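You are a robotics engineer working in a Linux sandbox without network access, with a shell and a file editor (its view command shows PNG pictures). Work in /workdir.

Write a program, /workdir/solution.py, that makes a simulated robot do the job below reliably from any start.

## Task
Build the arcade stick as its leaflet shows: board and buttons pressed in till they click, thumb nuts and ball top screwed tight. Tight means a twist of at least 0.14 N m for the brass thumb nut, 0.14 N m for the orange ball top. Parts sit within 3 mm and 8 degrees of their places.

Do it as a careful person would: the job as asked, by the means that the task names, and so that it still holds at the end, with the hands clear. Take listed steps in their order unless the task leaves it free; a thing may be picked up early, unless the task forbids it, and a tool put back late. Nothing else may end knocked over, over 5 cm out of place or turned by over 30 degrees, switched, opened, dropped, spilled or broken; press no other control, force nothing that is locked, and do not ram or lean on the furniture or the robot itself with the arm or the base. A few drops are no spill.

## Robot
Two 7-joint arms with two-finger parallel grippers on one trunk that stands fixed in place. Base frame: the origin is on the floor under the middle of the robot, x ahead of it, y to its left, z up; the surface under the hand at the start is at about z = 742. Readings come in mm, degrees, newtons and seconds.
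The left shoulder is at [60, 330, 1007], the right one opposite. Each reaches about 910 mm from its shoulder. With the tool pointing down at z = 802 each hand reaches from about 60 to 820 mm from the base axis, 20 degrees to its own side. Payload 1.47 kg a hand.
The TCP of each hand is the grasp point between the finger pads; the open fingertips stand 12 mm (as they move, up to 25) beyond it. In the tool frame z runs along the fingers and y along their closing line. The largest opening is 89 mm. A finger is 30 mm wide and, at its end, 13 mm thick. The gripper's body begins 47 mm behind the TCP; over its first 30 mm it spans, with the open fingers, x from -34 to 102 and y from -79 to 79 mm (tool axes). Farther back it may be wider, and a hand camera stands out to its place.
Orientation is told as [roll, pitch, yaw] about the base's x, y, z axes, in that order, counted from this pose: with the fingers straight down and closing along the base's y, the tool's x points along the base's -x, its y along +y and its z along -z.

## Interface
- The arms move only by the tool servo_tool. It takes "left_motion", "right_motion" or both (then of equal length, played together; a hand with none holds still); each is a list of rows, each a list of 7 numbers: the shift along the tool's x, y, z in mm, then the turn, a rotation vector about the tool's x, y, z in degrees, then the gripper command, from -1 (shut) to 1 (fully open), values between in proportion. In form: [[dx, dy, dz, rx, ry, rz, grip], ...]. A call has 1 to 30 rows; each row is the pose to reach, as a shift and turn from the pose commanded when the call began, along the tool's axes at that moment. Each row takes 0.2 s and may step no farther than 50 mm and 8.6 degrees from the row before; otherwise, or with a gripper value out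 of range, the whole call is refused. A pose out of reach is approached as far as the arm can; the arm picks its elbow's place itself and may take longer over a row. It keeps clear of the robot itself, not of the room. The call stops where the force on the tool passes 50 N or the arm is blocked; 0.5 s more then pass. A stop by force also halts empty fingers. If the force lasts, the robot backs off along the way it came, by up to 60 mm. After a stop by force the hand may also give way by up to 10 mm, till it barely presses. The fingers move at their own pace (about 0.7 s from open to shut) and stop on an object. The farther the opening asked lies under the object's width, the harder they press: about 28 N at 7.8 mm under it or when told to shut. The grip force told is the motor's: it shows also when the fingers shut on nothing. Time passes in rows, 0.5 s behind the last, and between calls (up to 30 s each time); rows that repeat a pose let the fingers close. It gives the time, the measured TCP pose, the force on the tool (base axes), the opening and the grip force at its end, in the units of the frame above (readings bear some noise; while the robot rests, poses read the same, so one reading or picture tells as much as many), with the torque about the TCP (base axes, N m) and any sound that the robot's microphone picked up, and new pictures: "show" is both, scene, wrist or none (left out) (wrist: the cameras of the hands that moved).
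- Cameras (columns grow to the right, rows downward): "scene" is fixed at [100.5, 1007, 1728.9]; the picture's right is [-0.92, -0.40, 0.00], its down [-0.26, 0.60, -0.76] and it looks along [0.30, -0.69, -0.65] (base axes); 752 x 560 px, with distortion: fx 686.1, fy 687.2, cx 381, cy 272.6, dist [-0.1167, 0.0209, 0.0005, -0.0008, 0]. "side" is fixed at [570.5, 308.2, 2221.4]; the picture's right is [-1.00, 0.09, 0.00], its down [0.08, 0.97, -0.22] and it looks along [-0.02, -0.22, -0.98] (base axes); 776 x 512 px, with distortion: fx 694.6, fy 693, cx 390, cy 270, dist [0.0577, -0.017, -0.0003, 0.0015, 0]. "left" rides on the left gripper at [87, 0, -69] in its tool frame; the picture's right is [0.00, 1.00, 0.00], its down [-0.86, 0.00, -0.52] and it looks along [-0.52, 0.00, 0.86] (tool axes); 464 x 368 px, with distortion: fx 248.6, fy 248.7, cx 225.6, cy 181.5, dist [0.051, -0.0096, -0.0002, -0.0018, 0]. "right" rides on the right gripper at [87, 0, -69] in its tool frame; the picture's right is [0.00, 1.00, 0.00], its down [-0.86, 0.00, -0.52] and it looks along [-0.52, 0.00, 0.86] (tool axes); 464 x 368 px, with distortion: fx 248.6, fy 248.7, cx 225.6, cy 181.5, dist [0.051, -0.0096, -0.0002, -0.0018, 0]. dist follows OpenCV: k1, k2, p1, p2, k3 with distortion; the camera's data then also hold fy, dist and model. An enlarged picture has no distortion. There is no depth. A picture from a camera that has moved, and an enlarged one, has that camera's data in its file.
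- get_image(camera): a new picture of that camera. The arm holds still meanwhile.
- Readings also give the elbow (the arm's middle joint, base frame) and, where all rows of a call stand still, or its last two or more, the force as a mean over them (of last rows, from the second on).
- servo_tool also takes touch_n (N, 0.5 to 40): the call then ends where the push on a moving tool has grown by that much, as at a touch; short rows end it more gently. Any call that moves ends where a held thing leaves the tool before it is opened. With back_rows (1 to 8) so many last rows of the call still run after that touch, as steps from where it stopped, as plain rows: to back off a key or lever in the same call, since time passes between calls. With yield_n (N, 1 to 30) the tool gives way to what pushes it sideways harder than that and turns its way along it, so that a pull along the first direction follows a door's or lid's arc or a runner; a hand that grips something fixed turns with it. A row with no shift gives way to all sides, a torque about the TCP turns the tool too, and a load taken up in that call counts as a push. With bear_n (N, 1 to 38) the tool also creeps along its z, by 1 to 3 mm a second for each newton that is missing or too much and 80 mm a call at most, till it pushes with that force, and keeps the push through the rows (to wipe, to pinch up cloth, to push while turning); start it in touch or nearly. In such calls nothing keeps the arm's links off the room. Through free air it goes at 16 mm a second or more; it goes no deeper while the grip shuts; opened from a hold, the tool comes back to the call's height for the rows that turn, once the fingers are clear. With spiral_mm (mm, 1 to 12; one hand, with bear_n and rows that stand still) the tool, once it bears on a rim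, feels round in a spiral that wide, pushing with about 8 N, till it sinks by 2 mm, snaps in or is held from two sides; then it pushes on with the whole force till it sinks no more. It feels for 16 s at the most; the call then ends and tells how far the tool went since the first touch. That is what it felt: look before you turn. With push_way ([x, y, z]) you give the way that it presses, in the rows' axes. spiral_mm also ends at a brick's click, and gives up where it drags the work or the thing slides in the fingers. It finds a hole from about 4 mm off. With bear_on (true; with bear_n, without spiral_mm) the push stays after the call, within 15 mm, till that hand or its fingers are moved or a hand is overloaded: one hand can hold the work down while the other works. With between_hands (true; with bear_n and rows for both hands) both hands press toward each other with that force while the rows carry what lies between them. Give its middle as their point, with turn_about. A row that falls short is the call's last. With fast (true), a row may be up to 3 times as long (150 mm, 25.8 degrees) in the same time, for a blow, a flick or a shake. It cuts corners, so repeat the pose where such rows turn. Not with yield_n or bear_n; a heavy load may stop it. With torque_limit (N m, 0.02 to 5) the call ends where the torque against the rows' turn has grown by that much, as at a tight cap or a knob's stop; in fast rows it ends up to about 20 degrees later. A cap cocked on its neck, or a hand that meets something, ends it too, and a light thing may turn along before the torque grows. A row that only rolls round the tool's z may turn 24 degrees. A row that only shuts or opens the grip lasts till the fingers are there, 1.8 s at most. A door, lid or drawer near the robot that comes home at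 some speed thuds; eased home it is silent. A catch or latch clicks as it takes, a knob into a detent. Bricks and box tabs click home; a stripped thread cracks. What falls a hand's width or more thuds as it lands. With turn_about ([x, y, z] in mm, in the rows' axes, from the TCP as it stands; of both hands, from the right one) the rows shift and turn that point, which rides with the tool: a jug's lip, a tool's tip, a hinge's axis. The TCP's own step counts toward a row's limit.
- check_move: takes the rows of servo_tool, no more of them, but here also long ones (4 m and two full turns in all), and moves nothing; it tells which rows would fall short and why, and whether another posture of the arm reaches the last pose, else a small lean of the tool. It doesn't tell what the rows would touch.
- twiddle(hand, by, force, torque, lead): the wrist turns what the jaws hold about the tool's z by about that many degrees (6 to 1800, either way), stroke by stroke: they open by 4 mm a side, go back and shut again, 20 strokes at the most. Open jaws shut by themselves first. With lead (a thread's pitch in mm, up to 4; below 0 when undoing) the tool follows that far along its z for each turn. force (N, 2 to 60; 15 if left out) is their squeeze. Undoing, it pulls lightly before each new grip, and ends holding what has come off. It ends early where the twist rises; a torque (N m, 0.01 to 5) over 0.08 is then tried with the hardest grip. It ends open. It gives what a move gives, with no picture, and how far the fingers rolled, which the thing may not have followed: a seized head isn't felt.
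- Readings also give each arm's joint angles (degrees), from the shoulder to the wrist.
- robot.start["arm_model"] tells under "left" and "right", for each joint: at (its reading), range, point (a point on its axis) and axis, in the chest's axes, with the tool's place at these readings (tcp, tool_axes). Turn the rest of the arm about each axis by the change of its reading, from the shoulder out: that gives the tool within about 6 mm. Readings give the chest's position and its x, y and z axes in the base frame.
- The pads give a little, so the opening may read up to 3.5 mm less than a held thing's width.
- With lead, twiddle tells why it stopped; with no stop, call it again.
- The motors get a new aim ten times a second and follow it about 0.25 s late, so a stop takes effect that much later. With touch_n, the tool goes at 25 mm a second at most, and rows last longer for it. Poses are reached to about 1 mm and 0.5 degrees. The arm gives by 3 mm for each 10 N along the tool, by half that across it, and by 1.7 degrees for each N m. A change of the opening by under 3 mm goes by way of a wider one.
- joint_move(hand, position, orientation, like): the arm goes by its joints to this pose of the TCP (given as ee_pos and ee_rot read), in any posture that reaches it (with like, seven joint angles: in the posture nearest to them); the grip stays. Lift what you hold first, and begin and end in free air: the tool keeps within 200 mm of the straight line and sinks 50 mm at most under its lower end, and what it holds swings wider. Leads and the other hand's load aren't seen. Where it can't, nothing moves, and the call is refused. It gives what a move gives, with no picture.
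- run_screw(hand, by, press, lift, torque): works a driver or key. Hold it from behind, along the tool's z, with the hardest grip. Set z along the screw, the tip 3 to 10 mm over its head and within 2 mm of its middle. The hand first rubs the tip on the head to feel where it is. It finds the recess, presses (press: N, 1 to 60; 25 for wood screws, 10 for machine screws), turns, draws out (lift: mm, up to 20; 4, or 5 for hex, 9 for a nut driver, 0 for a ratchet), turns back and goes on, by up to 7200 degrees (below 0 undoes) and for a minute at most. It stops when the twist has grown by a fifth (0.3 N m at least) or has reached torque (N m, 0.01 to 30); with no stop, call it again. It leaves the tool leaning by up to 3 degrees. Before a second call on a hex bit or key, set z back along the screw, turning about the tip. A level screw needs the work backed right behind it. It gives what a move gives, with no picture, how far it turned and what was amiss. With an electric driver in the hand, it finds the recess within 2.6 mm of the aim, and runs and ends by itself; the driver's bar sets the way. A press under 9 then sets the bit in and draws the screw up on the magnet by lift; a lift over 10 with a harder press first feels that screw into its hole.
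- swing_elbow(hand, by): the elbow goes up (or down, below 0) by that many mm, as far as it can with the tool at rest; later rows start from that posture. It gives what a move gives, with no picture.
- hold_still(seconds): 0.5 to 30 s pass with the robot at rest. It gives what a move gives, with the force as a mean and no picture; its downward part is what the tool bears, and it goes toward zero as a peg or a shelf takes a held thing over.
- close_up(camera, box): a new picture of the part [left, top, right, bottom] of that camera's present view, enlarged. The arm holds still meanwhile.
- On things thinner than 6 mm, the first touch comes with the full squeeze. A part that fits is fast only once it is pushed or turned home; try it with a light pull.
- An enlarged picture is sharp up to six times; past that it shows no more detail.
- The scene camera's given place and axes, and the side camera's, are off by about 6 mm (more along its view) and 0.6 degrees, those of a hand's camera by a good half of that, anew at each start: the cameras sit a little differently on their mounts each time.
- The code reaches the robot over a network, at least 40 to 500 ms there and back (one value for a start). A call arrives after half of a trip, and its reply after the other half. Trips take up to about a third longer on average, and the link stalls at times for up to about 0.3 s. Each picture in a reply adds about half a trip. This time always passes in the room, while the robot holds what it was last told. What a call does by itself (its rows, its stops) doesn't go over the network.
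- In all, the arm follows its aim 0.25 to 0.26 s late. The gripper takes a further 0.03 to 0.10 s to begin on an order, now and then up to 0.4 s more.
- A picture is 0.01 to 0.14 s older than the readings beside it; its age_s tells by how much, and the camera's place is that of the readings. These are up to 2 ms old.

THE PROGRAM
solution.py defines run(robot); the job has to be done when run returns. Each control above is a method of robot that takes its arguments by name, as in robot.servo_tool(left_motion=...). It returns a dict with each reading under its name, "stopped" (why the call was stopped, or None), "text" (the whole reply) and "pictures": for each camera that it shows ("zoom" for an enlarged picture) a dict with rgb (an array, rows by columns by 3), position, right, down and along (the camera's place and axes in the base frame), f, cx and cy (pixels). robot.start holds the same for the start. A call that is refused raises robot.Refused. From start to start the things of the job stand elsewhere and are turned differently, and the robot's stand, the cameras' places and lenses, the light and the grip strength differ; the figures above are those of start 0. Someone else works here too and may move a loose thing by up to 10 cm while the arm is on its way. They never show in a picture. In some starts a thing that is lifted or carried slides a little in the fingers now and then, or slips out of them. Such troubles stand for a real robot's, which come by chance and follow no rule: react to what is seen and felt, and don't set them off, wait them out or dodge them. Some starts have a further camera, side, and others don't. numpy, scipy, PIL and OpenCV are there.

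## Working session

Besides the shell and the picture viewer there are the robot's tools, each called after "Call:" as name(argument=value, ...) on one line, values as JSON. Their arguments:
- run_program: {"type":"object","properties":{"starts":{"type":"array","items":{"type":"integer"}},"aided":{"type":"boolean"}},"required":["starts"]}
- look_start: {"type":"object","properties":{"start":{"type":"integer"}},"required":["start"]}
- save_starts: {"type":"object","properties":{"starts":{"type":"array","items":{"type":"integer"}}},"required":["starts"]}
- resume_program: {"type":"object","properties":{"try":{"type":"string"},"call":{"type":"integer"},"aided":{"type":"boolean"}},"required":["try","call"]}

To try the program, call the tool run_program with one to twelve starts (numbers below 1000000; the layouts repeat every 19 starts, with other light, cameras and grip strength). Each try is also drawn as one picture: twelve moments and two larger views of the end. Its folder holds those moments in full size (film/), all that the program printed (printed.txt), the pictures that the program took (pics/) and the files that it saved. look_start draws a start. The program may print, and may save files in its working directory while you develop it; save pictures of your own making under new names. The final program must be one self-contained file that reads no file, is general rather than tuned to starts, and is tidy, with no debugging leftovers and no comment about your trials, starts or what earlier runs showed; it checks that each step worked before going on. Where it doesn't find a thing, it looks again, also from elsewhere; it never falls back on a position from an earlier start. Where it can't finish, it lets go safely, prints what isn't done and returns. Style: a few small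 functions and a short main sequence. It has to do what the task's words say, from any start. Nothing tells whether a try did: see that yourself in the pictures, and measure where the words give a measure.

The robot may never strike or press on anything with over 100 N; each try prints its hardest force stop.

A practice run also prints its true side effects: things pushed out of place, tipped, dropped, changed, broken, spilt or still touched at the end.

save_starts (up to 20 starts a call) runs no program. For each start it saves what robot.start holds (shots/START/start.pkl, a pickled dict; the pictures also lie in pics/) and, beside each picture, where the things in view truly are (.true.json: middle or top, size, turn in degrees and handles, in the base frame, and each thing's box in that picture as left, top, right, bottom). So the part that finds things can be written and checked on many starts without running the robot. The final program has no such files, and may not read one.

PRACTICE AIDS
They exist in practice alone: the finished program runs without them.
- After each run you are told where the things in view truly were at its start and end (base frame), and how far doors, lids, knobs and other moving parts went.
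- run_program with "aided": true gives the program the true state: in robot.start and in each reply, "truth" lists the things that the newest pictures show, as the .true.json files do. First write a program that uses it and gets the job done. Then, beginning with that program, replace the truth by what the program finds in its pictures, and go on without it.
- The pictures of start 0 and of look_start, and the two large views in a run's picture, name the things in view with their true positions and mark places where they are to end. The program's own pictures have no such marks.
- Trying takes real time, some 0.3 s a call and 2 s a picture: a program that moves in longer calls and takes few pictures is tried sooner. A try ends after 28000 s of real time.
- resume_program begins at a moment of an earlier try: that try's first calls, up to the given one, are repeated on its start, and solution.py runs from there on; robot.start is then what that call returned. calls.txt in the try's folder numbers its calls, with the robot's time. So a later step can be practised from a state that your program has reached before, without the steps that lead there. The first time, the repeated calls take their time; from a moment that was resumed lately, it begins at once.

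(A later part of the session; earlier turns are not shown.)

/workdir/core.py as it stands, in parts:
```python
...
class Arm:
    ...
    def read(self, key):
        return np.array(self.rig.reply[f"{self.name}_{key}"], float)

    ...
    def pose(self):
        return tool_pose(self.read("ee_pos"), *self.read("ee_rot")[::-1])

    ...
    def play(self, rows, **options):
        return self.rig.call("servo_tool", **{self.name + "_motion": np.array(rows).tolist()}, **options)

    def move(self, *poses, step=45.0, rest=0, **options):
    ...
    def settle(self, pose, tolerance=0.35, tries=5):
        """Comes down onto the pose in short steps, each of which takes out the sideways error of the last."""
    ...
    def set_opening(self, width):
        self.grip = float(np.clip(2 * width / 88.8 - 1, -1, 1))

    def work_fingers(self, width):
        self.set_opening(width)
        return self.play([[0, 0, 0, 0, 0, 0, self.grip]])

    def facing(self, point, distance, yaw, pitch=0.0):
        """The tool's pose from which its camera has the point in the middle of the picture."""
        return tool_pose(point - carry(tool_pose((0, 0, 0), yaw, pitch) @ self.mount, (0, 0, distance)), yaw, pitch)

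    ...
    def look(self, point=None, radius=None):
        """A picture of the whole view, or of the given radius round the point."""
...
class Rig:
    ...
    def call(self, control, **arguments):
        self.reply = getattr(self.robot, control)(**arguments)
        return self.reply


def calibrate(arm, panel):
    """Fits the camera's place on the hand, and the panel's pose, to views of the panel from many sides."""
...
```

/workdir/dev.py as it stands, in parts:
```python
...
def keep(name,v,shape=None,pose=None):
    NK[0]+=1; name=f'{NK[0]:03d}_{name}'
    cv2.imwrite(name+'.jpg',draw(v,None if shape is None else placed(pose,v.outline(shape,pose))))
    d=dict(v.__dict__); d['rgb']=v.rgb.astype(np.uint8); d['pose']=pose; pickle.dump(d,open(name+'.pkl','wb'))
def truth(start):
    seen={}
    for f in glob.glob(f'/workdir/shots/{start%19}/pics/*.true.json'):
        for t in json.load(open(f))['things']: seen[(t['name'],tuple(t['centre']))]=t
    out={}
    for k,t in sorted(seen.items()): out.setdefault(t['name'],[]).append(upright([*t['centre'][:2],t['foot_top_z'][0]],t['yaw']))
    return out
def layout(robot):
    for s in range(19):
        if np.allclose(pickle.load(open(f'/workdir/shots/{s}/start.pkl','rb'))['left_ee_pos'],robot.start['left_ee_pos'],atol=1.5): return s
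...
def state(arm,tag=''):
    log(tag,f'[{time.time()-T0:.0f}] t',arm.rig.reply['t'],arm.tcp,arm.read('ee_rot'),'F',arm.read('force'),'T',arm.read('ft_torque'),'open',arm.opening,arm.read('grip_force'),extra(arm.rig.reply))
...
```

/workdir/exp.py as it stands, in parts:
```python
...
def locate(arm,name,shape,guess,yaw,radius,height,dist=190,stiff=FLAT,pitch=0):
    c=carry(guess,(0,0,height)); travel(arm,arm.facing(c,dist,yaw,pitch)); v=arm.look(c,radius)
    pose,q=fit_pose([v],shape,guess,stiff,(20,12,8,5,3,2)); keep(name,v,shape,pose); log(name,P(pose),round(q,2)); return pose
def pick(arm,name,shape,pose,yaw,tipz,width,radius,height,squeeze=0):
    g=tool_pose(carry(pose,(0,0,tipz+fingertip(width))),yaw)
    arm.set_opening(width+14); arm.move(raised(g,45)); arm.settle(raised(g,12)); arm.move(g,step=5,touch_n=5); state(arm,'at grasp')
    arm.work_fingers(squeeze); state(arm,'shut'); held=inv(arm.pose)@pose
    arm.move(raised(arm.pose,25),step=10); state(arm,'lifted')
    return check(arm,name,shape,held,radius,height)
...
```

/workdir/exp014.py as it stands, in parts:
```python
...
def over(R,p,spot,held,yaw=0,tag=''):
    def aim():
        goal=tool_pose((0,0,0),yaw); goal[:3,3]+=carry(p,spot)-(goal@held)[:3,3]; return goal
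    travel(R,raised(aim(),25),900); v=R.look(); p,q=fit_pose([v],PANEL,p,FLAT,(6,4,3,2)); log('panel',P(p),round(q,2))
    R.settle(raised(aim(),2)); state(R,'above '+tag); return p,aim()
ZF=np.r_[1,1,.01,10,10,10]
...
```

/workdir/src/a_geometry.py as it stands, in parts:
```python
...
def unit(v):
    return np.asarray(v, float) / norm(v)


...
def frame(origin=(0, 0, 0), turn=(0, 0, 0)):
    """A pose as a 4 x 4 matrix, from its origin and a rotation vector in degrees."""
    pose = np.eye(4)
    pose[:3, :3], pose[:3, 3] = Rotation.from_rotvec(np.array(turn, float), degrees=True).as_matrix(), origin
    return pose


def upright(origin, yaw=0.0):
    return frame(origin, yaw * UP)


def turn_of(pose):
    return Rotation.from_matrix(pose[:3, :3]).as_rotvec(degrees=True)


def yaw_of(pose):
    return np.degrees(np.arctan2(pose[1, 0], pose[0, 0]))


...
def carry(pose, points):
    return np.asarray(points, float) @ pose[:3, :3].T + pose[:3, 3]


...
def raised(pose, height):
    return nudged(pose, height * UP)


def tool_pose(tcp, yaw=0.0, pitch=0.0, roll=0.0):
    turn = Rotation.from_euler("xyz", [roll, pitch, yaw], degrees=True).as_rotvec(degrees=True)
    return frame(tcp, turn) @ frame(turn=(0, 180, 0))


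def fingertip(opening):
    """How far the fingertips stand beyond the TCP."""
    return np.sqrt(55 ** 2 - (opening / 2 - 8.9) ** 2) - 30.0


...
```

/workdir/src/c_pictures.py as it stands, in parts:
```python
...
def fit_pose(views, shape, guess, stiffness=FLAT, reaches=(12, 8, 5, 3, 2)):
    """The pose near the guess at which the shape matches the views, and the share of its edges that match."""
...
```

```bash
cd /workdir && cat > solution.py <<'EOF'
exec(open('/workdir/exp014.py').read())
def reach(arm,poses):
    back=inv(arm.pose); rows=[[*(back@p)[:3,3],*turn_of(back@p),1] for p in poses]
    return arm.rig.robot.check_move(**{arm.name+'_motion':np.array(rows).tolist()})['text']
def tyaw(p): return np.degrees(np.arctan2(-p[0,1],p[1,1]))
def wyaw(arm,p):
    b=np.degrees(np.arctan2(p[1,3]-330*arm.side,p[0,3]-60)); return b+arm.side*((arm.side*(tyaw(p)-b))%360)
def path(arm,a,b,n=4):
    ya,yb=wyaw(arm,a),wyaw(arm,b); ta,tb=[turn_of(upright((0,0,0),-y)@p@frame(turn=(0,180,0))) for y,p in ((ya,a),(yb,b))]
    return [upright(a[:3,3]+k*(b-a)[:3,3],ya+k*(yb-ya))@frame(turn=ta+k*(tb-ta))@frame(turn=(0,180,0)) for k in np.arange(1,n+1)/n]
def pinch(a,b,pitch,depth,edge=False):
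    a,b=np.array(a,float),np.array(b,float); d=unit(b-a); s=np.tan(np.radians(pitch)); half=depth*(s+1/s)/2
    inset=np.sqrt(15**2-half**2); pa=a+d*inset; pb=b-d*(0 if edge else inset); w=norm(pb-pa); mid=(pa+pb)/2
    out=[]
    for flip in (0,180):
        t=tool_pose((0,0,0),0,pitch); corner=carry(t,(-15,0,fingertip(w)))
        t[:3,3]=np.array([depth*(1/s-s)/2,0,3-depth])-corner
        out.append((upright((*mid,0),np.degrees(np.arctan2(d[1],d[0]))-90+flip)@t,w))
    return out
def one_hand(rig,panel,case,cands):
    R=rig.right; best=None
    for g,w in cands:
        a,b=panel@g,raised(case,50)@g
        ps=path(R,R.pose,raised(a,90))+[a,raised(a,110)]+path(R,raised(a,110),raised(b,60),6)+[b]
        r=reach(R,ps); ws=[-(wyaw(R,p)-np.degrees(np.arctan2(p[1,3]+330,p[0,3]-60))) for p in (a,b)]; log('cand',wyaw(R,a),wyaw(R,b),w,ws,r)
        cost=max(abs(x-150) for x in ws)
        if r.startswith('every') and (best is None or cost<best[0]): best=(cost,g,w)
    if best is None: return
    _,g,w=best; a=panel@g
    R.set_opening(w+8); R.move(*path(R,R.pose,raised(a,90))); R.move(raised(a,25)); R.settle(raised(a,10)); state(R,'over')
    a=raised(a,fingertip(w+8)-fingertip(w)+0) ; R.move(a,step=2,touch_n=4); state(R,'in'); log(a[:3,3]); keep('in',R.look(),PANEL,panel)
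    R.work_fingers(0); state(R,'shut'); held=inv(R.pose)@panel
    def see(tag):
        v=R.look(); c,q=fit_pose([v],PANEL,R.pose@held,FREE,(20,12,8,5,3,2)); keep('p',v,PANEL,c); log(tag,P(c),round(q,2),'moved',P(inv(R.pose@held)@c),'in case',P(inv(case)@c)); return inv(R.pose)@c
    R.move(raised(R.pose,15),step=5,rest=3); state(R,'lifted'); held=see('lifted')
    if (R.pose@held)[2,3]<768: return
    R.move(raised(R.pose,95),step=15)
    b=raised(case,110)@inv(held)
    R.move(*path(R,R.pose,b,6),step=25); state(R,'carried'); R.move(b,rest=2); held=see('over')
    R.move(raised(case,76)@inv(held),step=10,rest=2); held=see('near')
    R.settle(raised(case,69)@inv(held)); 
    R.move(raised(case,49)@inv(held),step=2,touch_n=4); state(R,'down'); held=see('down')
    R.work_fingers(w+8); R.move(raised(R.pose,20),step=5); R.move(raised(R.pose,100))
    R.move(*path(R,R.pose,R.facing(carry(case,(0,0,53)),300,-20,10))); R.move(R.pose,rest=2)
    v=R.look(); p,q=fit_pose([v],PANEL,raised(case,50),FREE,(20,12,8,5,3,2)); keep('placed',v,PANEL,p); log('placed',P(inv(case)@p),q)
    if p[2,3]<797: return upright([*p[:2,3],792],yaw_of(p))
def buttons2(rig,p,T,bear):
    R=rig.right
    for b,hole in list(zip(T['red arcade button'],HOLES['red']))+list(zip(T['yellow arcade button'],HOLES['yellow']))[:1]:
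        if norm(b[:2,3]-(60,-330))>680: continue
        b=locate(R,'button',BUTTON,b,0,30,16,170)
        held=pick(R,'button',BUTTON,b,0,19,33,26,18); held=inv(R.pose)@upright((R.pose@held)[:3,3]); 
        p,goal=over(R,p,(*hole,3),held,-90)
        keep('above',R.look(carry(p,(*hole,15)),35),BUTTON,R.pose@held)
        R.move(raised(goal,-13),step=3,touch_n=5); state(R,'touch'); log('button at',P(inv(p)@R.pose@held))
        R.work_fingers(40); R.move(raised(R.pose,30),rest=2)
        v=R.look(carry(p,(*hole,5)),35); b,q=fit_pose([v],BUTTON,p@upright((*hole,-15)),ZF,(30,20,12,8,5,3,2)); keep('rel',v,BUTTON,b); log('rests at',P(inv(p)@b),q)
        R.work_fingers(0); z=carry(b,(0,0,32+24.4))[2]
        R.move(tool_pose([*carry(p,(*hole,0))[:2],z+2],-90),rest=1)
        if bear:
            for f in (10,20,30):
                R.play([[0,0,0,0,0,0,-1]]*6,bear_n=f); state(R,f'bear {f} tip {R.tcp[2]-24.4-p[2,3]:.1f}')
        else:
          for k in range(12):
            R.play([[0,0,2.5,0,0,0,-1]]*2); state(R,f'press {k} tip {R.tcp[2]-24.4-p[2,3]:.1f}')
            if R.read('force')[2]>32: break
        R.set_opening(45); R.move(raised(R.pose,40),rest=2)
        v=R.look(carry(p,(*hole,5)),35); b,q=fit_pose([v],BUTTON,p@upright((*hole,-22)),ZF,(30,20,12,8,5,3,2)); keep('rel',v,BUTTON,b); log('rests at',P(inv(p)@b),q)
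def nut2(rig,p,T):
    R=rig.right
    n=min(T['brass thumb nut'],key=lambda n:norm(n[:2,3]-(60,-330)))
    n=locate(R,'nut',NUT,n,0,18,6,160)
    held=pick(R,'nut',NUT,n,0,3.5,21.5,18,6)
    p,goal=over(R,p,(*STUDS[1],16),held,-120)
    R.play([[0,0,0,0,0,0,-1]]*8,bear_n=3,yield_n=1); state(R,'bear'); log('nut at',P(inv(p)@R.pose@held))
    for k in range(5):
        r=rig.call('twiddle',hand='right',by=1800,force=15,lead=0.8,torque=0.25); state(R,'twiddle')
        if 'twist' in r['text']: break
    v=R.look(carry(p,(*STUDS[1],9)),20); b,q=fit_pose([v],NUT,p@upright((*STUDS[1],3)),ZF,(30,20,12,8,5,3,2)); keep('nut',v,NUT,b); log('nut at',P(inv(p)@b),q)
    R.work_fingers(0)
    for k in range(14):
        R.play([[0,0,0,0,0,3,-1]]*4); state(R,f'turn {k}')
    R.work_fingers(34); R.move(raised(R.pose,60),rest=2); v=R.look(); p,q=fit_pose([v],PANEL,p); log('panel',P(p),q)
def run(robot):
    rig=Rig(robot); L,R=rig.left,rig.right; s=layout(robot); T=truth(s)
    L.move(tool_pose([330,560,1020]))
    panel,q=calibrate(R,T['top panel'][0]); log(P(panel),q); state(R,'calibrated')
    R.move(raised(R.pose,40),tool_pose([400,-200,1050],-90),tool_pose([400,-200,1000]))
    case=locate(R,'case',CASE,T['arcade stick case'][0],-10,120,20,330,pitch=15)
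    r0,r1,y0,y1=(-10,5),(-10,-33),(26,19),(26,-19)
    V={17:[(r1,y1,45,7)],2:[(r1,y1,30,6)],7:[(r0,y1,45,9)],0:[(r1,(-10,-80),35,6.5,True)],16:[(r0,r1,45,7)],3:[(y0,y1,45,9)],8:[(r1,y0,40,8)],18:[(r0,(-10,80),45,8,True)]}
    cands=sum([pinch(*v) for v in V.get(s,[(r1,y1,45,8),(y0,y1,45,8),(r0,y1,45,8),(r1,y0,45,8)])],[])
    p=one_hand(rig,panel,case,cands)
    if p is not None:
        if s in (8,2): nut2(rig,p,T)
        else: buttons2(rig,p,T,s in (7,16,12,18))
    state(R,'end')
EOF
python3 - <<'EOF'
import os
os.makedirs('/tmp/w',exist_ok=True); os.chdir('/tmp/w')
exec(open('/workdir/solution.py').read())
for g,w in pinch((-10,-33),(26,-19),35,7):
    print(g,w); print([carry(g,(x,y*w/2,fingertip(w))) for x in (-15,15) for y in (-1,1)])
EOF
```

```text
[[ -0.3    0.93  -0.21   9.65]
 [  0.76   0.36   0.53 -30.25]
 [  0.57   0.    -0.82  25.03]
 [  0.     0.     0.     1.  ]] 12.58731002828073
[array([  3.06, -30.66,  -4.  ]), array([ 14.79, -26.09,  -4.  ]), array([-5.85, -7.75, 13.21]), array([ 5.88, -3.19, 13.21])]
[[  0.3   -0.93   0.21   6.35]
 [ -0.76  -0.36  -0.53 -21.75]
 [  0.57   0.    -0.82  25.03]
 [  0.     0.     0.     1.  ]] 12.58731002828073
[array([ 12.94, -21.34,  -4.  ]), array([  1.21, -25.91,  -4.  ]), array([ 21.85, -44.25,  13.21]), array([ 10.12, -48.81,  13.21])]
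```

Call:
run_program(starts=[17,2,7,0,16,3,8,18,12,5,13,14])

```text
start 17: the program ran to its end; ended at 34 s after 22 calls; force stops 0; side effects: none; picture: runs/016_start17/film.png
truly, at the start (base frame, mm): arcade stick case middle [364.0, -220.0, 775.0], turned -89.0 degrees; lever unit middle [514.0, -134.0, 783.0], turned 139.0 degrees; top panel middle [354.0, 68.0, 763.0], turned -97.0 degrees; orange shaft sleeve middle [671.0, 191.0, 757.0], turned -68.0 degrees; black dust washer middle [575.0, 98.0, 763.0], turned 90.0 degrees; green encoder board middle [567.0, 12.0, 766.0], turned -90.0 degrees; brass thumb nut middle [635.0, 260.0, 748.0], turned -143.0 degrees; brass thumb nut middle [497.0, -3.0, 756.0], turned -23.0 degrees; brass thumb nut middle [555.0, 271.0, 748.0], turned 135.0 degrees; brass thumb nut middle [406.0, 286.0, 748.0], turned 169.0 degrees; red arcade button middle [555.0, -301.0, 759.0], turned 75.0 degrees; red arcade button middle [527.0, -242.0, 759.0], turned -143.0 degrees; yellow arcade button middle [539.0, -61.0, 759.0], turned 93.0 degrees; yellow arcade button middle [435.0, -454.0, 759.0], turned -140.0 degrees; green arcade button middle [636.0, -384.0, 759.0], turned 115.0 degrees; green arcade button middle [530.0, -387.0, 759.0], turned -57.0 degrees
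truly, at the end (base frame, mm): arcade stick case middle [364.0, -220.0, 775.0], turned -89.0 degrees; lever unit middle [514.0, -134.0, 783.0], turned 139.0 degrees; top panel middle [354.0, 68.0, 763.0], turned -97.0 degrees; orange shaft sleeve middle [671.0, 191.0, 757.0], turned -68.0 degrees; black dust washer middle [575.0, 98.0, 763.0], turned 90.0 degrees; green encoder board middle [567.0, 12.0, 766.0], turned -90.0 degrees; brass thumb nut middle [635.0, 260.0, 748.0], turned -143.0 degrees; brass thumb nut middle [497.0, -3.0, 756.0], turned -23.0 degrees; brass thumb nut middle [555.0, 271.0, 748.0], turned 135.0 degrees; brass thumb nut middle [406.0, 286.0, 748.0], turned 169.0 degrees; red arcade button middle [555.0, -301.0, 759.0], turned 75.0 degrees; red arcade button middle [527.0, -242.0, 759.0], turned -143.0 degrees; yellow arcade button middle [539.0, -61.0, 759.0], turned 93.0 degrees; yellow arcade button middle [435.0, -454.0, 759.0], turned -140.0 degrees; green arcade button middle [636.0, -384.0, 759.0], turned 115.0 degrees; green arcade button middle [530.0, -387.0, 759.0], turned -57.0 degrees

start 2: the program ran to its end; ended at 55 s after 41 calls; force stops 0; side effects: none; picture: runs/016_start2/film.png
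truly, at the start (base frame, mm): arcade stick case middle [384.0, -181.0, 775.0], turned -88.0 degrees; lever unit middle [539.0, -21.0, 783.0], turned -90.0 degrees; top panel middle [358.0, 116.0, 763.0], turned -99.0 degrees; orange shaft sleeve middle [635.0, -6.0, 757.0], turned 22.0 degrees; black dust washer middle [575.0, 148.0, 763.0], turned 90.0 degrees; green encoder board middle [567.0, 62.0, 766.0], turned -90.0 degrees; brass thumb nut middle [563.0, 409.0, 748.0], turned -149.0 degrees; brass thumb nut middle [639.0, 164.0, 748.0], turned 18.0 degrees; brass thumb nut middle [652.0, 311.0, 748.0], turned -88.0 degrees; brass thumb nut middle [581.0, -119.0, 748.0], turned 37.0 degrees; red arcade button middle [607.0, -185.0, 759.0], turned 79.0 degrees; red arcade button middle [694.0, -240.0, 759.0], turned 152.0 degrees; yellow arcade button middle [517.0, -174.0, 759.0], turned 143.0 degrees; yellow arcade button middle [517.0, -336.0, 759.0], turned -93.0 degrees; green arcade button middle [418.0, -390.0, 759.0], turned 169.0 degrees; green arcade button middle [517.0, -98.0, 759.0], turned -160.0 degrees
truly, at the end (base frame, mm): arcade stick case middle [384.0, -181.0, 775.0], turned -88.0 degrees; lever unit middle [539.0, -21.0, 783.0], turned -90.0 degrees; top panel middle [358.0, 116.0, 763.0], turned -99.0 degrees; orange shaft sleeve middle [635.0, -6.0, 757.0], turned 22.0 degrees; black dust washer middle [575.0, 148.0, 763.0], turned 90.0 degrees; green encoder board middle [567.0, 62.0, 766.0], turned -90.0 degrees; brass thumb nut middle [563.0, 409.0, 748.0], turned -149.0 degrees; brass thumb nut middle [639.0, 164.0, 748.0], turned 18.0 degrees; brass thumb nut middle [652.0, 311.0, 748.0], turned -88.0 degrees; brass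 thumb nut middle [581.0, -119.0, 748.0], turned 37.0 degrees; red arcade button middle [607.0, -185.0, 759.0], turned 79.0 degrees; red arcade button middle [694.0, -240.0, 759.0], turned 152.0 degrees; yellow arcade button middle [517.0, -174.0, 759.0], turned 143.0 degrees; yellow arcade button middle [517.0, -336.0, 759.0], turned -93.0 degrees; green arcade button middle [418.0, -390.0, 759.0], turned 169.0 degrees; green arcade button middle [517.0, -98.0, 759.0], turned -160.0 degrees

start 7: the program ran to its end; ended at 205 s after 170 calls; force stops 0; side effects: none; picture: runs/016_start7/film.png
truly, at the start (base frame, mm): arcade stick case middle [375.0, -125.0, 775.0], turned -87.0 degrees; lever unit middle [518.0, 22.0, 783.0], turned 104.0 degrees; top panel middle [385.0, 194.0, 763.0], turned -90.0 degrees; orange shaft sleeve middle [714.0, 293.0, 757.0], turned -4.0 degrees; black dust washer middle [575.0, 198.0, 763.0], turned 90.0 degrees; green encoder board middle [567.0, 112.0, 766.0], turned -90.0 degrees; brass thumb nut middle [444.0, 373.0, 748.0], turned -71.0 degrees; brass thumb nut middle [614.0, 375.0, 748.0], turned 98.0 degrees; brass thumb nut middle [650.0, 288.0, 748.0], turned 36.0 degrees; brass thumb nut middle [559.0, -48.0, 748.0], turned 118.0 degrees; red arcade button middle [573.0, -249.0, 759.0], turned 99.0 degrees; red arcade button middle [628.0, -34.0, 759.0], turned -147.0 degrees; yellow arcade button middle [635.0, -165.0, 759.0], turned -24.0 degrees; yellow arcade button middle [585.0, -363.0, 759.0], turned 119.0 degrees; green arcade button middle [492.0, -298.0, 759.0], turned -47.0 degrees; green arcade button middle [579.0, -112.0, 759.0], turned 172.0 degrees
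truly, at the end (base frame, mm): arcade stick case middle [375.0, -125.0, 775.0], turned -87.0 degrees; lever unit middle [518.0, 22.0, 783.0], turned 104.0 degrees; top panel middle [374.0, -125.0, 793.0], turned -87.0 degrees; orange shaft sleeve middle [714.0, 293.0, 757.0], turned -4.0 degrees; black dust washer middle [575.0, 198.0, 763.0], turned 90.0 degrees; green encoder board middle [567.0, 112.0, 766.0], turned -90.0 degrees; brass thumb nut middle [444.0, 373.0, 748.0], turned -71.0 degrees; brass thumb nut middle [614.0, 375.0, 748.0], turned 98.0 degrees; brass thumb nut middle [650.0, 288.0, 748.0], turned 36.0 degrees; brass thumb nut middle [559.0, -48.0, 748.0], turned 118.0 degrees; red arcade button middle [379.0, -114.0, 787.0], turned 8.0 degrees; red arcade button middle [341.0, -116.0, 787.0], turned 123.0 degrees; yellow arcade button middle [635.0, -165.0, 759.0], turned -24.0 degrees; yellow arcade button middle [394.0, -150.0, 787.0], turned 27.0 degrees; green arcade button middle [492.0, -298.0, 759.0], turned -47.0 degrees; green arcade button middle [579.0, -112.0, 759.0], turned 172.0 degrees

start 0: the program ran to its end; ended at 223 s after 160 calls; force stops 2, the hardest at 58 N; side effects: none; picture: runs/016_start0/film.png
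truly, at the start (base frame, mm): arcade stick case middle [375.0, -163.0, 775.0], turned -90.0 degrees; lever unit middle [523.0, -57.0, 783.0], turned -90.0 degrees; top panel middle [380.0, 115.0, 763.0], turned -90.0 degrees; orange shaft sleeve middle [458.0, 290.0, 757.0], turned 15.0 degrees; black dust washer middle [575.0, 148.0, 763.0], turned 90.0 degrees; green encoder board middle [567.0, 62.0, 766.0], turned -90.0 degrees; brass thumb nut middle [665.0, 253.0, 748.0], turned 161.0 degrees; brass thumb nut middle [531.0, 306.0, 750.0], turned 68.0 degrees; brass thumb nut middle [400.0, 278.0, 748.0], turned -171.0 degrees; brass thumb nut middle [671.0, 324.0, 748.0], turned -62.0 degrees; red arcade button middle [718.0, -419.0, 759.0], turned 163.0 degrees; red arcade button middle [583.0, -352.0, 759.0], turned -109.0 degrees; yellow arcade button middle [598.0, -104.0, 759.0], turned 165.0 degrees; yellow arcade button middle [517.0, -363.0, 759.0], turned 47.0 degrees; green arcade button middle [555.0, -185.0, 759.0], turned 87.0 degrees; green arcade button middle [624.0, -281.0, 759.0], turned -156.0 degrees
truly, at the end (base frame, mm): arcade stick case middle [375.0, -163.0, 775.0], turned -90.0 degrees; lever unit middle [523.0, -57.0, 783.0], turned -90.0 degrees; top panel middle [375.0, -162.0, 793.0], turned -90.0 degrees; orange shaft sleeve middle [458.0, 290.0, 757.0], turned 15.0 degrees; black dust washer middle [575.0, 148.0, 763.0], turned 90.0 degrees; green encoder board middle [567.0, 62.0, 766.0], turned -90.0 degrees; brass thumb nut middle [665.0, 253.0, 748.0], turned 161.0 degrees; brass thumb nut middle [531.0, 306.0, 750.0], turned 68.0 degrees; brass thumb nut middle [400.0, 278.0, 748.0], turned -171.0 degrees; brass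 thumb nut middle [671.0, 324.0, 748.0], turned -62.0 degrees; red arcade button middle [718.0, -419.0, 759.0], turned 163.0 degrees; red arcade button middle [380.0, -152.0, 787.0], turned 159.0 degrees; yellow arcade button middle [598.0, -104.0, 759.0], turned 165.0 degrees; yellow arcade button middle [394.0, -188.0, 787.0], turned -44.0 degrees; green arcade button middle [555.0, -185.0, 759.0], turned 87.0 degrees; green arcade button middle [624.0, -281.0, 759.0], turned -156.0 degrees

start 16: the program ran to its end; ended at 220 s after 170 calls; force stops 0; side effects: none; picture: runs/016_start16/film.png
truly, at the start (base frame, mm): arcade stick case middle [367.0, -131.0, 775.0], turned -94.0 degrees; lever unit middle [602.0, 26.0, 783.0], turned 13.0 degrees; top panel middle [340.0, 171.0, 763.0], turned -90.0 degrees; orange shaft sleeve middle [554.0, 395.0, 757.0], turned -172.0 degrees; black dust washer middle [575.0, 198.0, 763.0], turned 90.0 degrees; green encoder board middle [567.0, 112.0, 766.0], turned -90.0 degrees; brass thumb nut middle [642.0, 210.0, 748.0], turned -66.0 degrees; brass thumb nut middle [500.0, 124.0, 756.0], turned -129.0 degrees; brass thumb nut middle [657.0, 311.0, 748.0], turned -162.0 degrees; brass thumb nut middle [505.0, 343.0, 756.0], turned -156.0 degrees; red arcade button middle [624.0, -373.0, 759.0], turned 63.0 degrees; red arcade button middle [341.0, -322.0, 759.0], turned -177.0 degrees; yellow arcade button middle [537.0, -51.0, 759.0], turned 57.0 degrees; yellow arcade button middle [653.0, -250.0, 759.0], turned 144.0 degrees; green arcade button middle [462.0, -336.0, 759.0], turned -9.0 degrees; green arcade button middle [518.0, 34.0, 759.0], turned -157.0 degrees
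truly, at the end (base frame, mm): arcade stick case middle [367.0, -131.0, 775.0], turned -94.0 degrees; lever unit middle [602.0, 26.0, 783.0], turned 13.0 degrees; top panel middle [366.0, -130.0, 793.0], turned -94.0 degrees; orange shaft sleeve middle [554.0, 395.0, 757.0], turned -172.0 degrees; black dust washer middle [575.0, 198.0, 763.0], turned 90.0 degrees; green encoder board middle [567.0, 112.0, 766.0], turned -90.0 degrees; brass thumb nut middle [642.0, 210.0, 748.0], turned -66.0 degrees; brass thumb nut middle [500.0, 124.0, 756.0], turned -129.0 degrees; brass thumb nut middle [657.0, 311.0, 748.0], turned -162.0 degrees; brass thumb nut middle [505.0, 343.0, 756.0], turned -156.0 degrees; red arcade button middle [334.0, -118.0, 787.0], turned -28.0 degrees; red arcade button middle [372.0, -121.0, 787.0], turned 93.0 degrees; yellow arcade button middle [383.0, -158.0, 787.0], turned -34.0 degrees; yellow arcade button middle [653.0, -250.0, 759.0], turned 144.0 degrees; green arcade button middle [462.0, -336.0, 759.0], turned -9.0 degrees; green arcade button middle [518.0, 34.0, 759.0], turned -157.0 degrees

start 3: the program ran to its end; ended at 174 s after 166 calls; force stops 1, the hardest at 50 N; side effects: none; picture: runs/016_start3/film.png
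truly, at the start (base frame, mm): arcade stick case middle [376.0, -121.0, 775.0], turned -91.0 degrees; lever unit middle [546.0, -116.0, 783.0], turned 4.0 degrees; top panel middle [348.0, 173.0, 763.0], turned -98.0 degrees; orange shaft sleeve middle [494.0, 177.0, 765.0], turned -83.0 degrees; black dust washer middle [575.0, 248.0, 763.0], turned 90.0 degrees; green encoder board middle [567.0, 162.0, 766.0], turned -90.0 degrees; brass thumb nut middle [586.0, 384.0, 756.0], turned 150.0 degrees; brass thumb nut middle [620.0, 338.0, 748.0], turned 112.0 degrees; brass thumb nut middle [435.0, 364.0, 748.0], turned -167.0 degrees; brass thumb nut middle [631.0, 204.0, 748.0], turned -57.0 degrees; red arcade button middle [500.0, 75.0, 759.0], turned -69.0 degrees; red arcade button middle [625.0, -112.0, 759.0], turned 78.0 degrees; yellow arcade button middle [587.0, -16.0, 759.0], turned -35.0 degrees; yellow arcade button middle [442.0, -309.0, 759.0], turned -6.0 degrees; green arcade button middle [630.0, -197.0, 759.0], turned -99.0 degrees; green arcade button middle [679.0, -311.0, 759.0], turned 113.0 degrees
truly, at the end (base frame, mm): arcade stick case middle [376.0, -121.0, 775.0], turned -91.0 degrees; lever unit middle [546.0, -116.0, 783.0], turned 4.0 degrees; top panel middle [376.0, -120.0, 793.0], turned -91.0 degrees; orange shaft sleeve middle [494.0, 177.0, 765.0], turned -83.0 degrees; black dust washer middle [575.0, 248.0, 763.0], turned 90.0 degrees; green encoder board middle [567.0, 162.0, 766.0], turned -90.0 degrees; brass thumb nut middle [586.0, 384.0, 756.0], turned 150.0 degrees; brass thumb nut middle [620.0, 338.0, 748.0], turned 112.0 degrees; brass thumb nut middle [435.0, 364.0, 748.0], turned -167.0 degrees; brass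 thumb nut middle [631.0, 204.0, 748.0], turned -57.0 degrees; red arcade button middle [381.0, -110.0, 787.0], turned -154.0 degrees; red arcade button middle [343.0, -110.0, 787.0], turned -9.0 degrees; yellow arcade button middle [587.0, -16.0, 759.0], turned -35.0 degrees; yellow arcade button middle [394.0, -147.0, 787.0], turned -103.0 degrees; green arcade button middle [630.0, -197.0, 759.0], turned -99.0 degrees; green arcade button middle [679.0, -311.0, 759.0], turned 113.0 degrees

start 8: the program ran to its end; ended at 154 s after 107 calls; force stops 0; side effects: none; picture: runs/016_start8/film.png
truly, at the start (base frame, mm): arcade stick case middle [407.0, -296.0, 775.0], turned -89.0 degrees; lever unit middle [592.0, -121.0, 783.0], turned -86.0 degrees; top panel middle [421.0, 9.0, 763.0], turned -88.0 degrees; orange shaft sleeve middle [629.0, 260.0, 757.0], turned 127.0 degrees; black dust washer middle [625.0, 48.0, 763.0], turned 90.0 degrees; green encoder board middle [617.0, -38.0, 766.0], turned -90.0 degrees; brass thumb nut middle [648.0, 108.0, 756.0], turned 30.0 degrees; brass thumb nut middle [502.0, 184.0, 748.0], turned 71.0 degrees; brass thumb nut middle [755.0, 157.0, 748.0], turned 46.0 degrees; brass thumb nut middle [510.0, 235.0, 748.0], turned 66.0 degrees; red arcade button middle [576.0, -314.0, 759.0], turned 136.0 degrees; red arcade button middle [402.0, -508.0, 759.0], turned 81.0 degrees; yellow arcade button middle [676.0, -362.0, 759.0], turned 92.0 degrees; yellow arcade button middle [715.0, -433.0, 759.0], turned 144.0 degrees; green arcade button middle [563.0, -497.0, 759.0], turned 165.0 degrees; green arcade button middle [586.0, -225.0, 759.0], turned -153.0 degrees
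truly, at the end (base frame, mm): arcade stick case middle [407.0, -296.0, 775.0], turned -89.0 degrees; lever unit middle [592.0, -121.0, 783.0], turned -86.0 degrees; top panel middle [408.0, -297.0, 793.0], turned -89.0 degrees; orange shaft sleeve middle [629.0, 260.0, 757.0], turned 127.0 degrees; black dust washer middle [625.0, 48.0, 763.0], turned 90.0 degrees; green encoder board middle [617.0, -38.0, 766.0], turned -90.0 degrees; brass thumb nut middle [648.0, 108.0, 756.0], turned 30.0 degrees; brass thumb nut middle [504.0, 185.0, 748.0], turned 79.0 degrees; brass thumb nut middle [755.0, 157.0, 748.0], turned 46.0 degrees; brass thumb nut middle [510.0, 235.0, 748.0], turned 66.0 degrees; red arcade button middle [576.0, -314.0, 759.0], turned 136.0 degrees; red arcade button middle [402.0, -508.0, 759.0], turned 81.0 degrees; yellow arcade button middle [676.0, -362.0, 759.0], turned 92.0 degrees; yellow arcade button middle [715.0, -433.0, 759.0], turned 144.0 degrees; green arcade button middle [563.0, -497.0, 759.0], turned 165.0 degrees; green arcade button middle [586.0, -225.0, 759.0], turned -153.0 degrees

start 18: the program ran to its end; ended at 153 s after 133 calls; force stops 0; side effects: none; picture: runs/016_start18/film.png
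truly, at the start (base frame, mm): arcade stick case middle [419.0, -71.0, 775.0], turned -94.0 degrees; lever unit middle [568.0, 60.0, 783.0], turned -88.0 degrees; top panel middle [432.0, 221.0, 763.0], turned -91.0 degrees; orange shaft sleeve middle [701.0, 151.0, 757.0], turned 43.0 degrees; black dust washer middle [625.0, 248.0, 763.0], turned 90.0 degrees; green encoder board middle [617.0, 162.0, 766.0], turned -90.0 degrees; brass thumb nut middle [699.0, 253.0, 748.0], turned -85.0 degrees; brass thumb nut middle [568.0, 436.0, 748.0], turned -158.0 degrees; brass thumb nut middle [630.0, 338.0, 756.0], turned 127.0 degrees; brass thumb nut middle [708.0, 374.0, 748.0], turned 10.0 degrees; red arcade button middle [683.0, 107.0, 759.0], turned 3.0 degrees; red arcade button middle [609.0, -80.0, 759.0], turned -78.0 degrees; yellow arcade button middle [566.0, -133.0, 759.0], turned 87.0 degrees; yellow arcade button middle [681.0, -228.0, 759.0], turned 114.0 degrees; green arcade button middle [684.0, -323.0, 759.0], turned 170.0 degrees; green arcade button middle [660.0, 42.0, 759.0], turned -42.0 degrees
truly, at the end (base frame, mm): arcade stick case middle [419.0, -71.0, 775.0], turned -94.0 degrees; lever unit middle [568.0, 60.0, 783.0], turned -88.0 degrees; top panel middle [418.0, -71.0, 793.0], turned -94.0 degrees; orange shaft sleeve middle [701.0, 151.0, 757.0], turned 43.0 degrees; black dust washer middle [625.0, 248.0, 763.0], turned 90.0 degrees; green encoder board middle [617.0, 162.0, 766.0], turned -90.0 degrees; brass thumb nut middle [699.0, 253.0, 748.0], turned -85.0 degrees; brass thumb nut middle [568.0, 436.0, 748.0], turned -158.0 degrees; brass thumb nut middle [630.0, 338.0, 756.0], turned 127.0 degrees; brass thumb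 nut middle [708.0, 374.0, 748.0], turned 10.0 degrees; red arcade button middle [683.0, 107.0, 759.0], turned 3.0 degrees; red arcade button middle [424.0, -61.0, 787.0], turned -170.0 degrees; yellow arcade button middle [435.0, -98.0, 787.0], turned -4.0 degrees; yellow arcade button middle [681.0, -228.0, 759.0], turned 114.0 degrees; green arcade button middle [684.0, -323.0, 759.0], turned 170.0 degrees; green arcade button middle [660.0, 42.0, 759.0], turned -42.0 degrees

start 12: the program ran to its end; ended at 33 s after 28 calls; force stops 0; side effects: none; picture: runs/016_start12/film.png
truly, at the start (base frame, mm): arcade stick case middle [322.0, -209.0, 775.0], turned 81.0 degrees; lever unit middle [475.0, 20.0, 783.0], turned 40.0 degrees; top panel middle [324.0, 187.0, 763.0], turned -83.0 degrees; orange shaft sleeve middle [359.0, 381.0, 757.0], turned -78.0 degrees; black dust washer middle [524.0, 213.0, 763.0], turned 90.0 degrees; green encoder board middle [515.0, 127.0, 766.0], turned -90.0 degrees; brass thumb nut middle [503.0, 275.0, 756.0], turned -154.0 degrees; brass thumb nut middle [733.0, 323.0, 748.0], turned 33.0 degrees; brass thumb nut middle [626.0, 311.0, 748.0], turned 109.0 degrees; brass thumb nut middle [468.0, 216.0, 756.0], turned -103.0 degrees; red arcade button middle [607.0, -285.0, 759.0], turned 97.0 degrees; red arcade button middle [474.0, -214.0, 759.0], turned -152.0 degrees; yellow arcade button middle [392.0, -4.0, 759.0], turned -177.0 degrees; yellow arcade button middle [548.0, -243.0, 759.0], turned -152.0 degrees; green arcade button middle [610.0, -230.0, 759.0], turned 17.0 degrees; green arcade button middle [310.0, 0.0, 759.0], turned -156.0 degrees
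truly, at the end (base frame, mm): arcade stick case middle [322.0, -209.0, 775.0], turned 81.0 degrees; lever unit middle [475.0, 20.0, 783.0], turned 40.0 degrees; top panel middle [324.0, 187.0, 763.0], turned -83.0 degrees; orange shaft sleeve middle [359.0, 381.0, 757.0], turned -78.0 degrees; black dust washer middle [524.0, 213.0, 763.0], turned 90.0 degrees; green encoder board middle [515.0, 127.0, 766.0], turned -90.0 degrees; brass thumb nut middle [503.0, 275.0, 756.0], turned -154.0 degrees; brass thumb nut middle [733.0, 323.0, 748.0], turned 33.0 degrees; brass thumb nut middle [626.0, 311.0, 748.0], turned 109.0 degrees; brass thumb nut middle [468.0, 216.0, 756.0], turned -103.0 degrees; red arcade button middle [607.0, -285.0, 759.0], turned 97.0 degrees; red arcade button middle [474.0, -214.0, 759.0], turned -152.0 degrees; yellow arcade button middle [392.0, -4.0, 759.0], turned -177.0 degrees; yellow arcade button middle [548.0, -243.0, 759.0], turned -152.0 degrees; green arcade button middle [610.0, -230.0, 759.0], turned 17.0 degrees; green arcade button middle [310.0, 0.0, 759.0], turned -156.0 degrees

start 5: the program ran to its end; ended at 33 s after 28 calls; force stops 0; side effects: none; picture: runs/016_start5/film.png
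truly, at the start (base frame, mm): arcade stick case middle [363.0, -236.0, 775.0], turned 85.0 degrees; lever unit middle [518.0, -98.0, 783.0], turned -6.0 degrees; top panel middle [382.0, 64.0, 763.0], turned -90.0 degrees; orange shaft sleeve middle [522.0, 21.0, 765.0], turned 65.0 degrees; black dust washer middle [569.0, 111.0, 763.0], turned 91.0 degrees; green encoder board middle [562.0, 24.0, 766.0], turned -89.0 degrees; brass thumb nut middle [556.0, 199.0, 756.0], turned 33.0 degrees; brass thumb nut middle [626.0, 131.0, 748.0], turned -84.0 degrees; brass thumb nut middle [689.0, 220.0, 748.0], turned -116.0 degrees; brass thumb nut middle [509.0, 118.0, 756.0], turned 93.0 degrees; red arcade button middle [709.0, -367.0, 759.0], turned -57.0 degrees; red arcade button middle [633.0, -506.0, 759.0], turned 13.0 degrees; yellow arcade button middle [561.0, -179.0, 759.0], turned 85.0 degrees; yellow arcade button middle [606.0, -437.0, 759.0], turned -112.0 degrees; green arcade button middle [540.0, -403.0, 759.0], turned 83.0 degrees; green arcade button middle [632.0, -170.0, 759.0], turned 98.0 degrees
truly, at the end (base frame, mm): arcade stick case middle [363.0, -236.0, 775.0], turned 85.0 degrees; lever unit middle [518.0, -98.0, 783.0], turned -6.0 degrees; top panel middle [382.0, 64.0, 763.0], turned -90.0 degrees; orange shaft sleeve middle [522.0, 21.0, 765.0], turned 65.0 degrees; black dust washer middle [569.0, 111.0, 763.0], turned 91.0 degrees; green encoder board middle [562.0, 24.0, 766.0], turned -89.0 degrees; brass thumb nut middle [556.0, 199.0, 756.0], turned 33.0 degrees; brass thumb nut middle [626.0, 131.0, 748.0], turned -84.0 degrees; brass thumb nut middle [689.0, 220.0, 748.0], turned -116.0 degrees; brass thumb nut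 middle [509.0, 118.0, 756.0], turned 93.0 degrees; red arcade button middle [709.0, -367.0, 759.0], turned -57.0 degrees; red arcade button middle [633.0, -506.0, 759.0], turned 13.0 degrees; yellow arcade button middle [561.0, -179.0, 759.0], turned 85.0 degrees; yellow arcade button middle [606.0, -437.0, 759.0], turned -112.0 degrees; green arcade button middle [540.0, -403.0, 759.0], turned 83.0 degrees; green arcade button middle [632.0, -170.0, 759.0], turned 98.0 degrees

start 13: the program ran to its end; ended at 38 s after 28 calls; force stops 0; side effects: none; picture: runs/016_start13/film.png
truly, at the start (base frame, mm): arcade stick case middle [332.0, -62.0, 775.0], turned 90.0 degrees; lever unit middle [477.0, 50.0, 783.0], turned -85.0 degrees; top panel middle [309.0, 225.0, 763.0], turned -97.0 degrees; orange shaft sleeve middle [573.0, 279.0, 757.0], turned -60.0 degrees; black dust washer middle [525.0, 248.0, 763.0], turned 90.0 degrees; green encoder board middle [517.0, 162.0, 766.0], turned -90.0 degrees; brass thumb nut middle [613.0, 318.0, 748.0], turned 54.0 degrees; brass thumb nut middle [447.0, 188.0, 756.0], turned -97.0 degrees; brass thumb nut middle [461.0, 446.0, 748.0], turned -72.0 degrees; brass thumb nut middle [562.0, 324.0, 753.0], turned -88.0 degrees; red arcade button middle [459.0, -271.0, 759.0], turned 94.0 degrees; red arcade button middle [651.0, -225.0, 759.0], turned 136.0 degrees; yellow arcade button middle [552.0, 83.0, 759.0], turned -136.0 degrees; yellow arcade button middle [522.0, -140.0, 759.0], turned -131.0 degrees; green arcade button middle [466.0, -44.0, 759.0], turned 153.0 degrees; green arcade button middle [455.0, -195.0, 759.0], turned -86.0 degrees
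truly, at the end (base frame, mm): arcade stick case middle [332.0, -62.0, 775.0], turned 90.0 degrees; lever unit middle [477.0, 50.0, 783.0], turned -85.0 degrees; top panel middle [309.0, 225.0, 763.0], turned -97.0 degrees; orange shaft sleeve middle [573.0, 279.0, 757.0], turned -60.0 degrees; black dust washer middle [525.0, 248.0, 763.0], turned 90.0 degrees; green encoder board middle [517.0, 162.0, 766.0], turned -90.0 degrees; brass thumb nut middle [613.0, 318.0, 748.0], turned 54.0 degrees; brass thumb nut middle [447.0, 188.0, 756.0], turned -97.0 degrees; brass thumb nut middle [461.0, 446.0, 748.0], turned -72.0 degrees; brass thumb nut middle [562.0, 324.0, 753.0], turned -88.0 degrees; red arcade button middle [459.0, -271.0, 759.0], turned 94.0 degrees; red arcade button middle [651.0, -225.0, 759.0], turned 136.0 degrees; yellow arcade button middle [552.0, 83.0, 759.0], turned -136.0 degrees; yellow arcade button middle [522.0, -140.0, 759.0], turned -131.0 degrees; green arcade button middle [466.0, -44.0, 759.0], turned 153.0 degrees; green arcade button middle [455.0, -195.0, 759.0], turned -86.0 degrees

start 14: the program ran to its end; ended at 41 s after 28 calls; force stops 0; side effects: none; picture: runs/016_start14/film.png
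truly, at the start (base frame, mm): arcade stick case middle [317.0, -189.0, 775.0], turned 97.0 degrees; lever unit middle [499.0, -21.0, 783.0], turned -85.0 degrees; top panel middle [288.0, 152.0, 763.0], turned -90.0 degrees; orange shaft sleeve middle [661.0, 241.0, 757.0], turned -161.0 degrees; black dust washer middle [525.0, 148.0, 763.0], turned 90.0 degrees; green encoder board middle [517.0, 62.0, 766.0], turned -90.0 degrees; brass thumb nut middle [462.0, 183.0, 756.0], turned 89.0 degrees; brass thumb nut middle [469.0, 78.0, 756.0], turned 59.0 degrees; brass thumb nut middle [621.0, 348.0, 748.0], turned -13.0 degrees; brass thumb nut middle [576.0, 40.0, 748.0], turned -26.0 degrees; red arcade button middle [471.0, -226.0, 759.0], turned 102.0 degrees; red arcade button middle [516.0, -313.0, 759.0], turned -100.0 degrees; yellow arcade button middle [524.0, -155.0, 759.0], turned 109.0 degrees; yellow arcade button middle [461.0, -292.0, 759.0], turned -170.0 degrees; green arcade button middle [341.0, -373.0, 759.0], turned -29.0 degrees; green arcade button middle [566.0, -61.0, 759.0], turned 73.0 degrees
truly, at the end (base frame, mm): arcade stick case middle [317.0, -189.0, 775.0], turned 97.0 degrees; lever unit middle [499.0, -21.0, 783.0], turned -85.0 degrees; top panel middle [288.0, 152.0, 763.0], turned -90.0 degrees; orange shaft sleeve middle [661.0, 241.0, 757.0], turned -161.0 degrees; black dust washer middle [525.0, 148.0, 763.0], turned 90.0 degrees; green encoder board middle [517.0, 62.0, 766.0], turned -90.0 degrees; brass thumb nut middle [462.0, 183.0, 756.0], turned 89.0 degrees; brass thumb nut middle [469.0, 78.0, 756.0], turned 59.0 degrees; brass thumb nut middle [621.0, 348.0, 748.0], turned -13.0 degrees; brass thumb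 nut middle [576.0, 40.0, 748.0], turned -26.0 degrees; red arcade button middle [471.0, -226.0, 759.0], turned 102.0 degrees; red arcade button middle [516.0, -313.0, 759.0], turned -100.0 degrees; yellow arcade button middle [524.0, -155.0, 759.0], turned 109.0 degrees; yellow arcade button middle [461.0, -292.0, 759.0], turned -170.0 degrees; green arcade button middle [341.0, -373.0, 759.0], turned -29.0 degrees; green arcade button middle [566.0, -61.0, 759.0], turned 73.0 degrees
```

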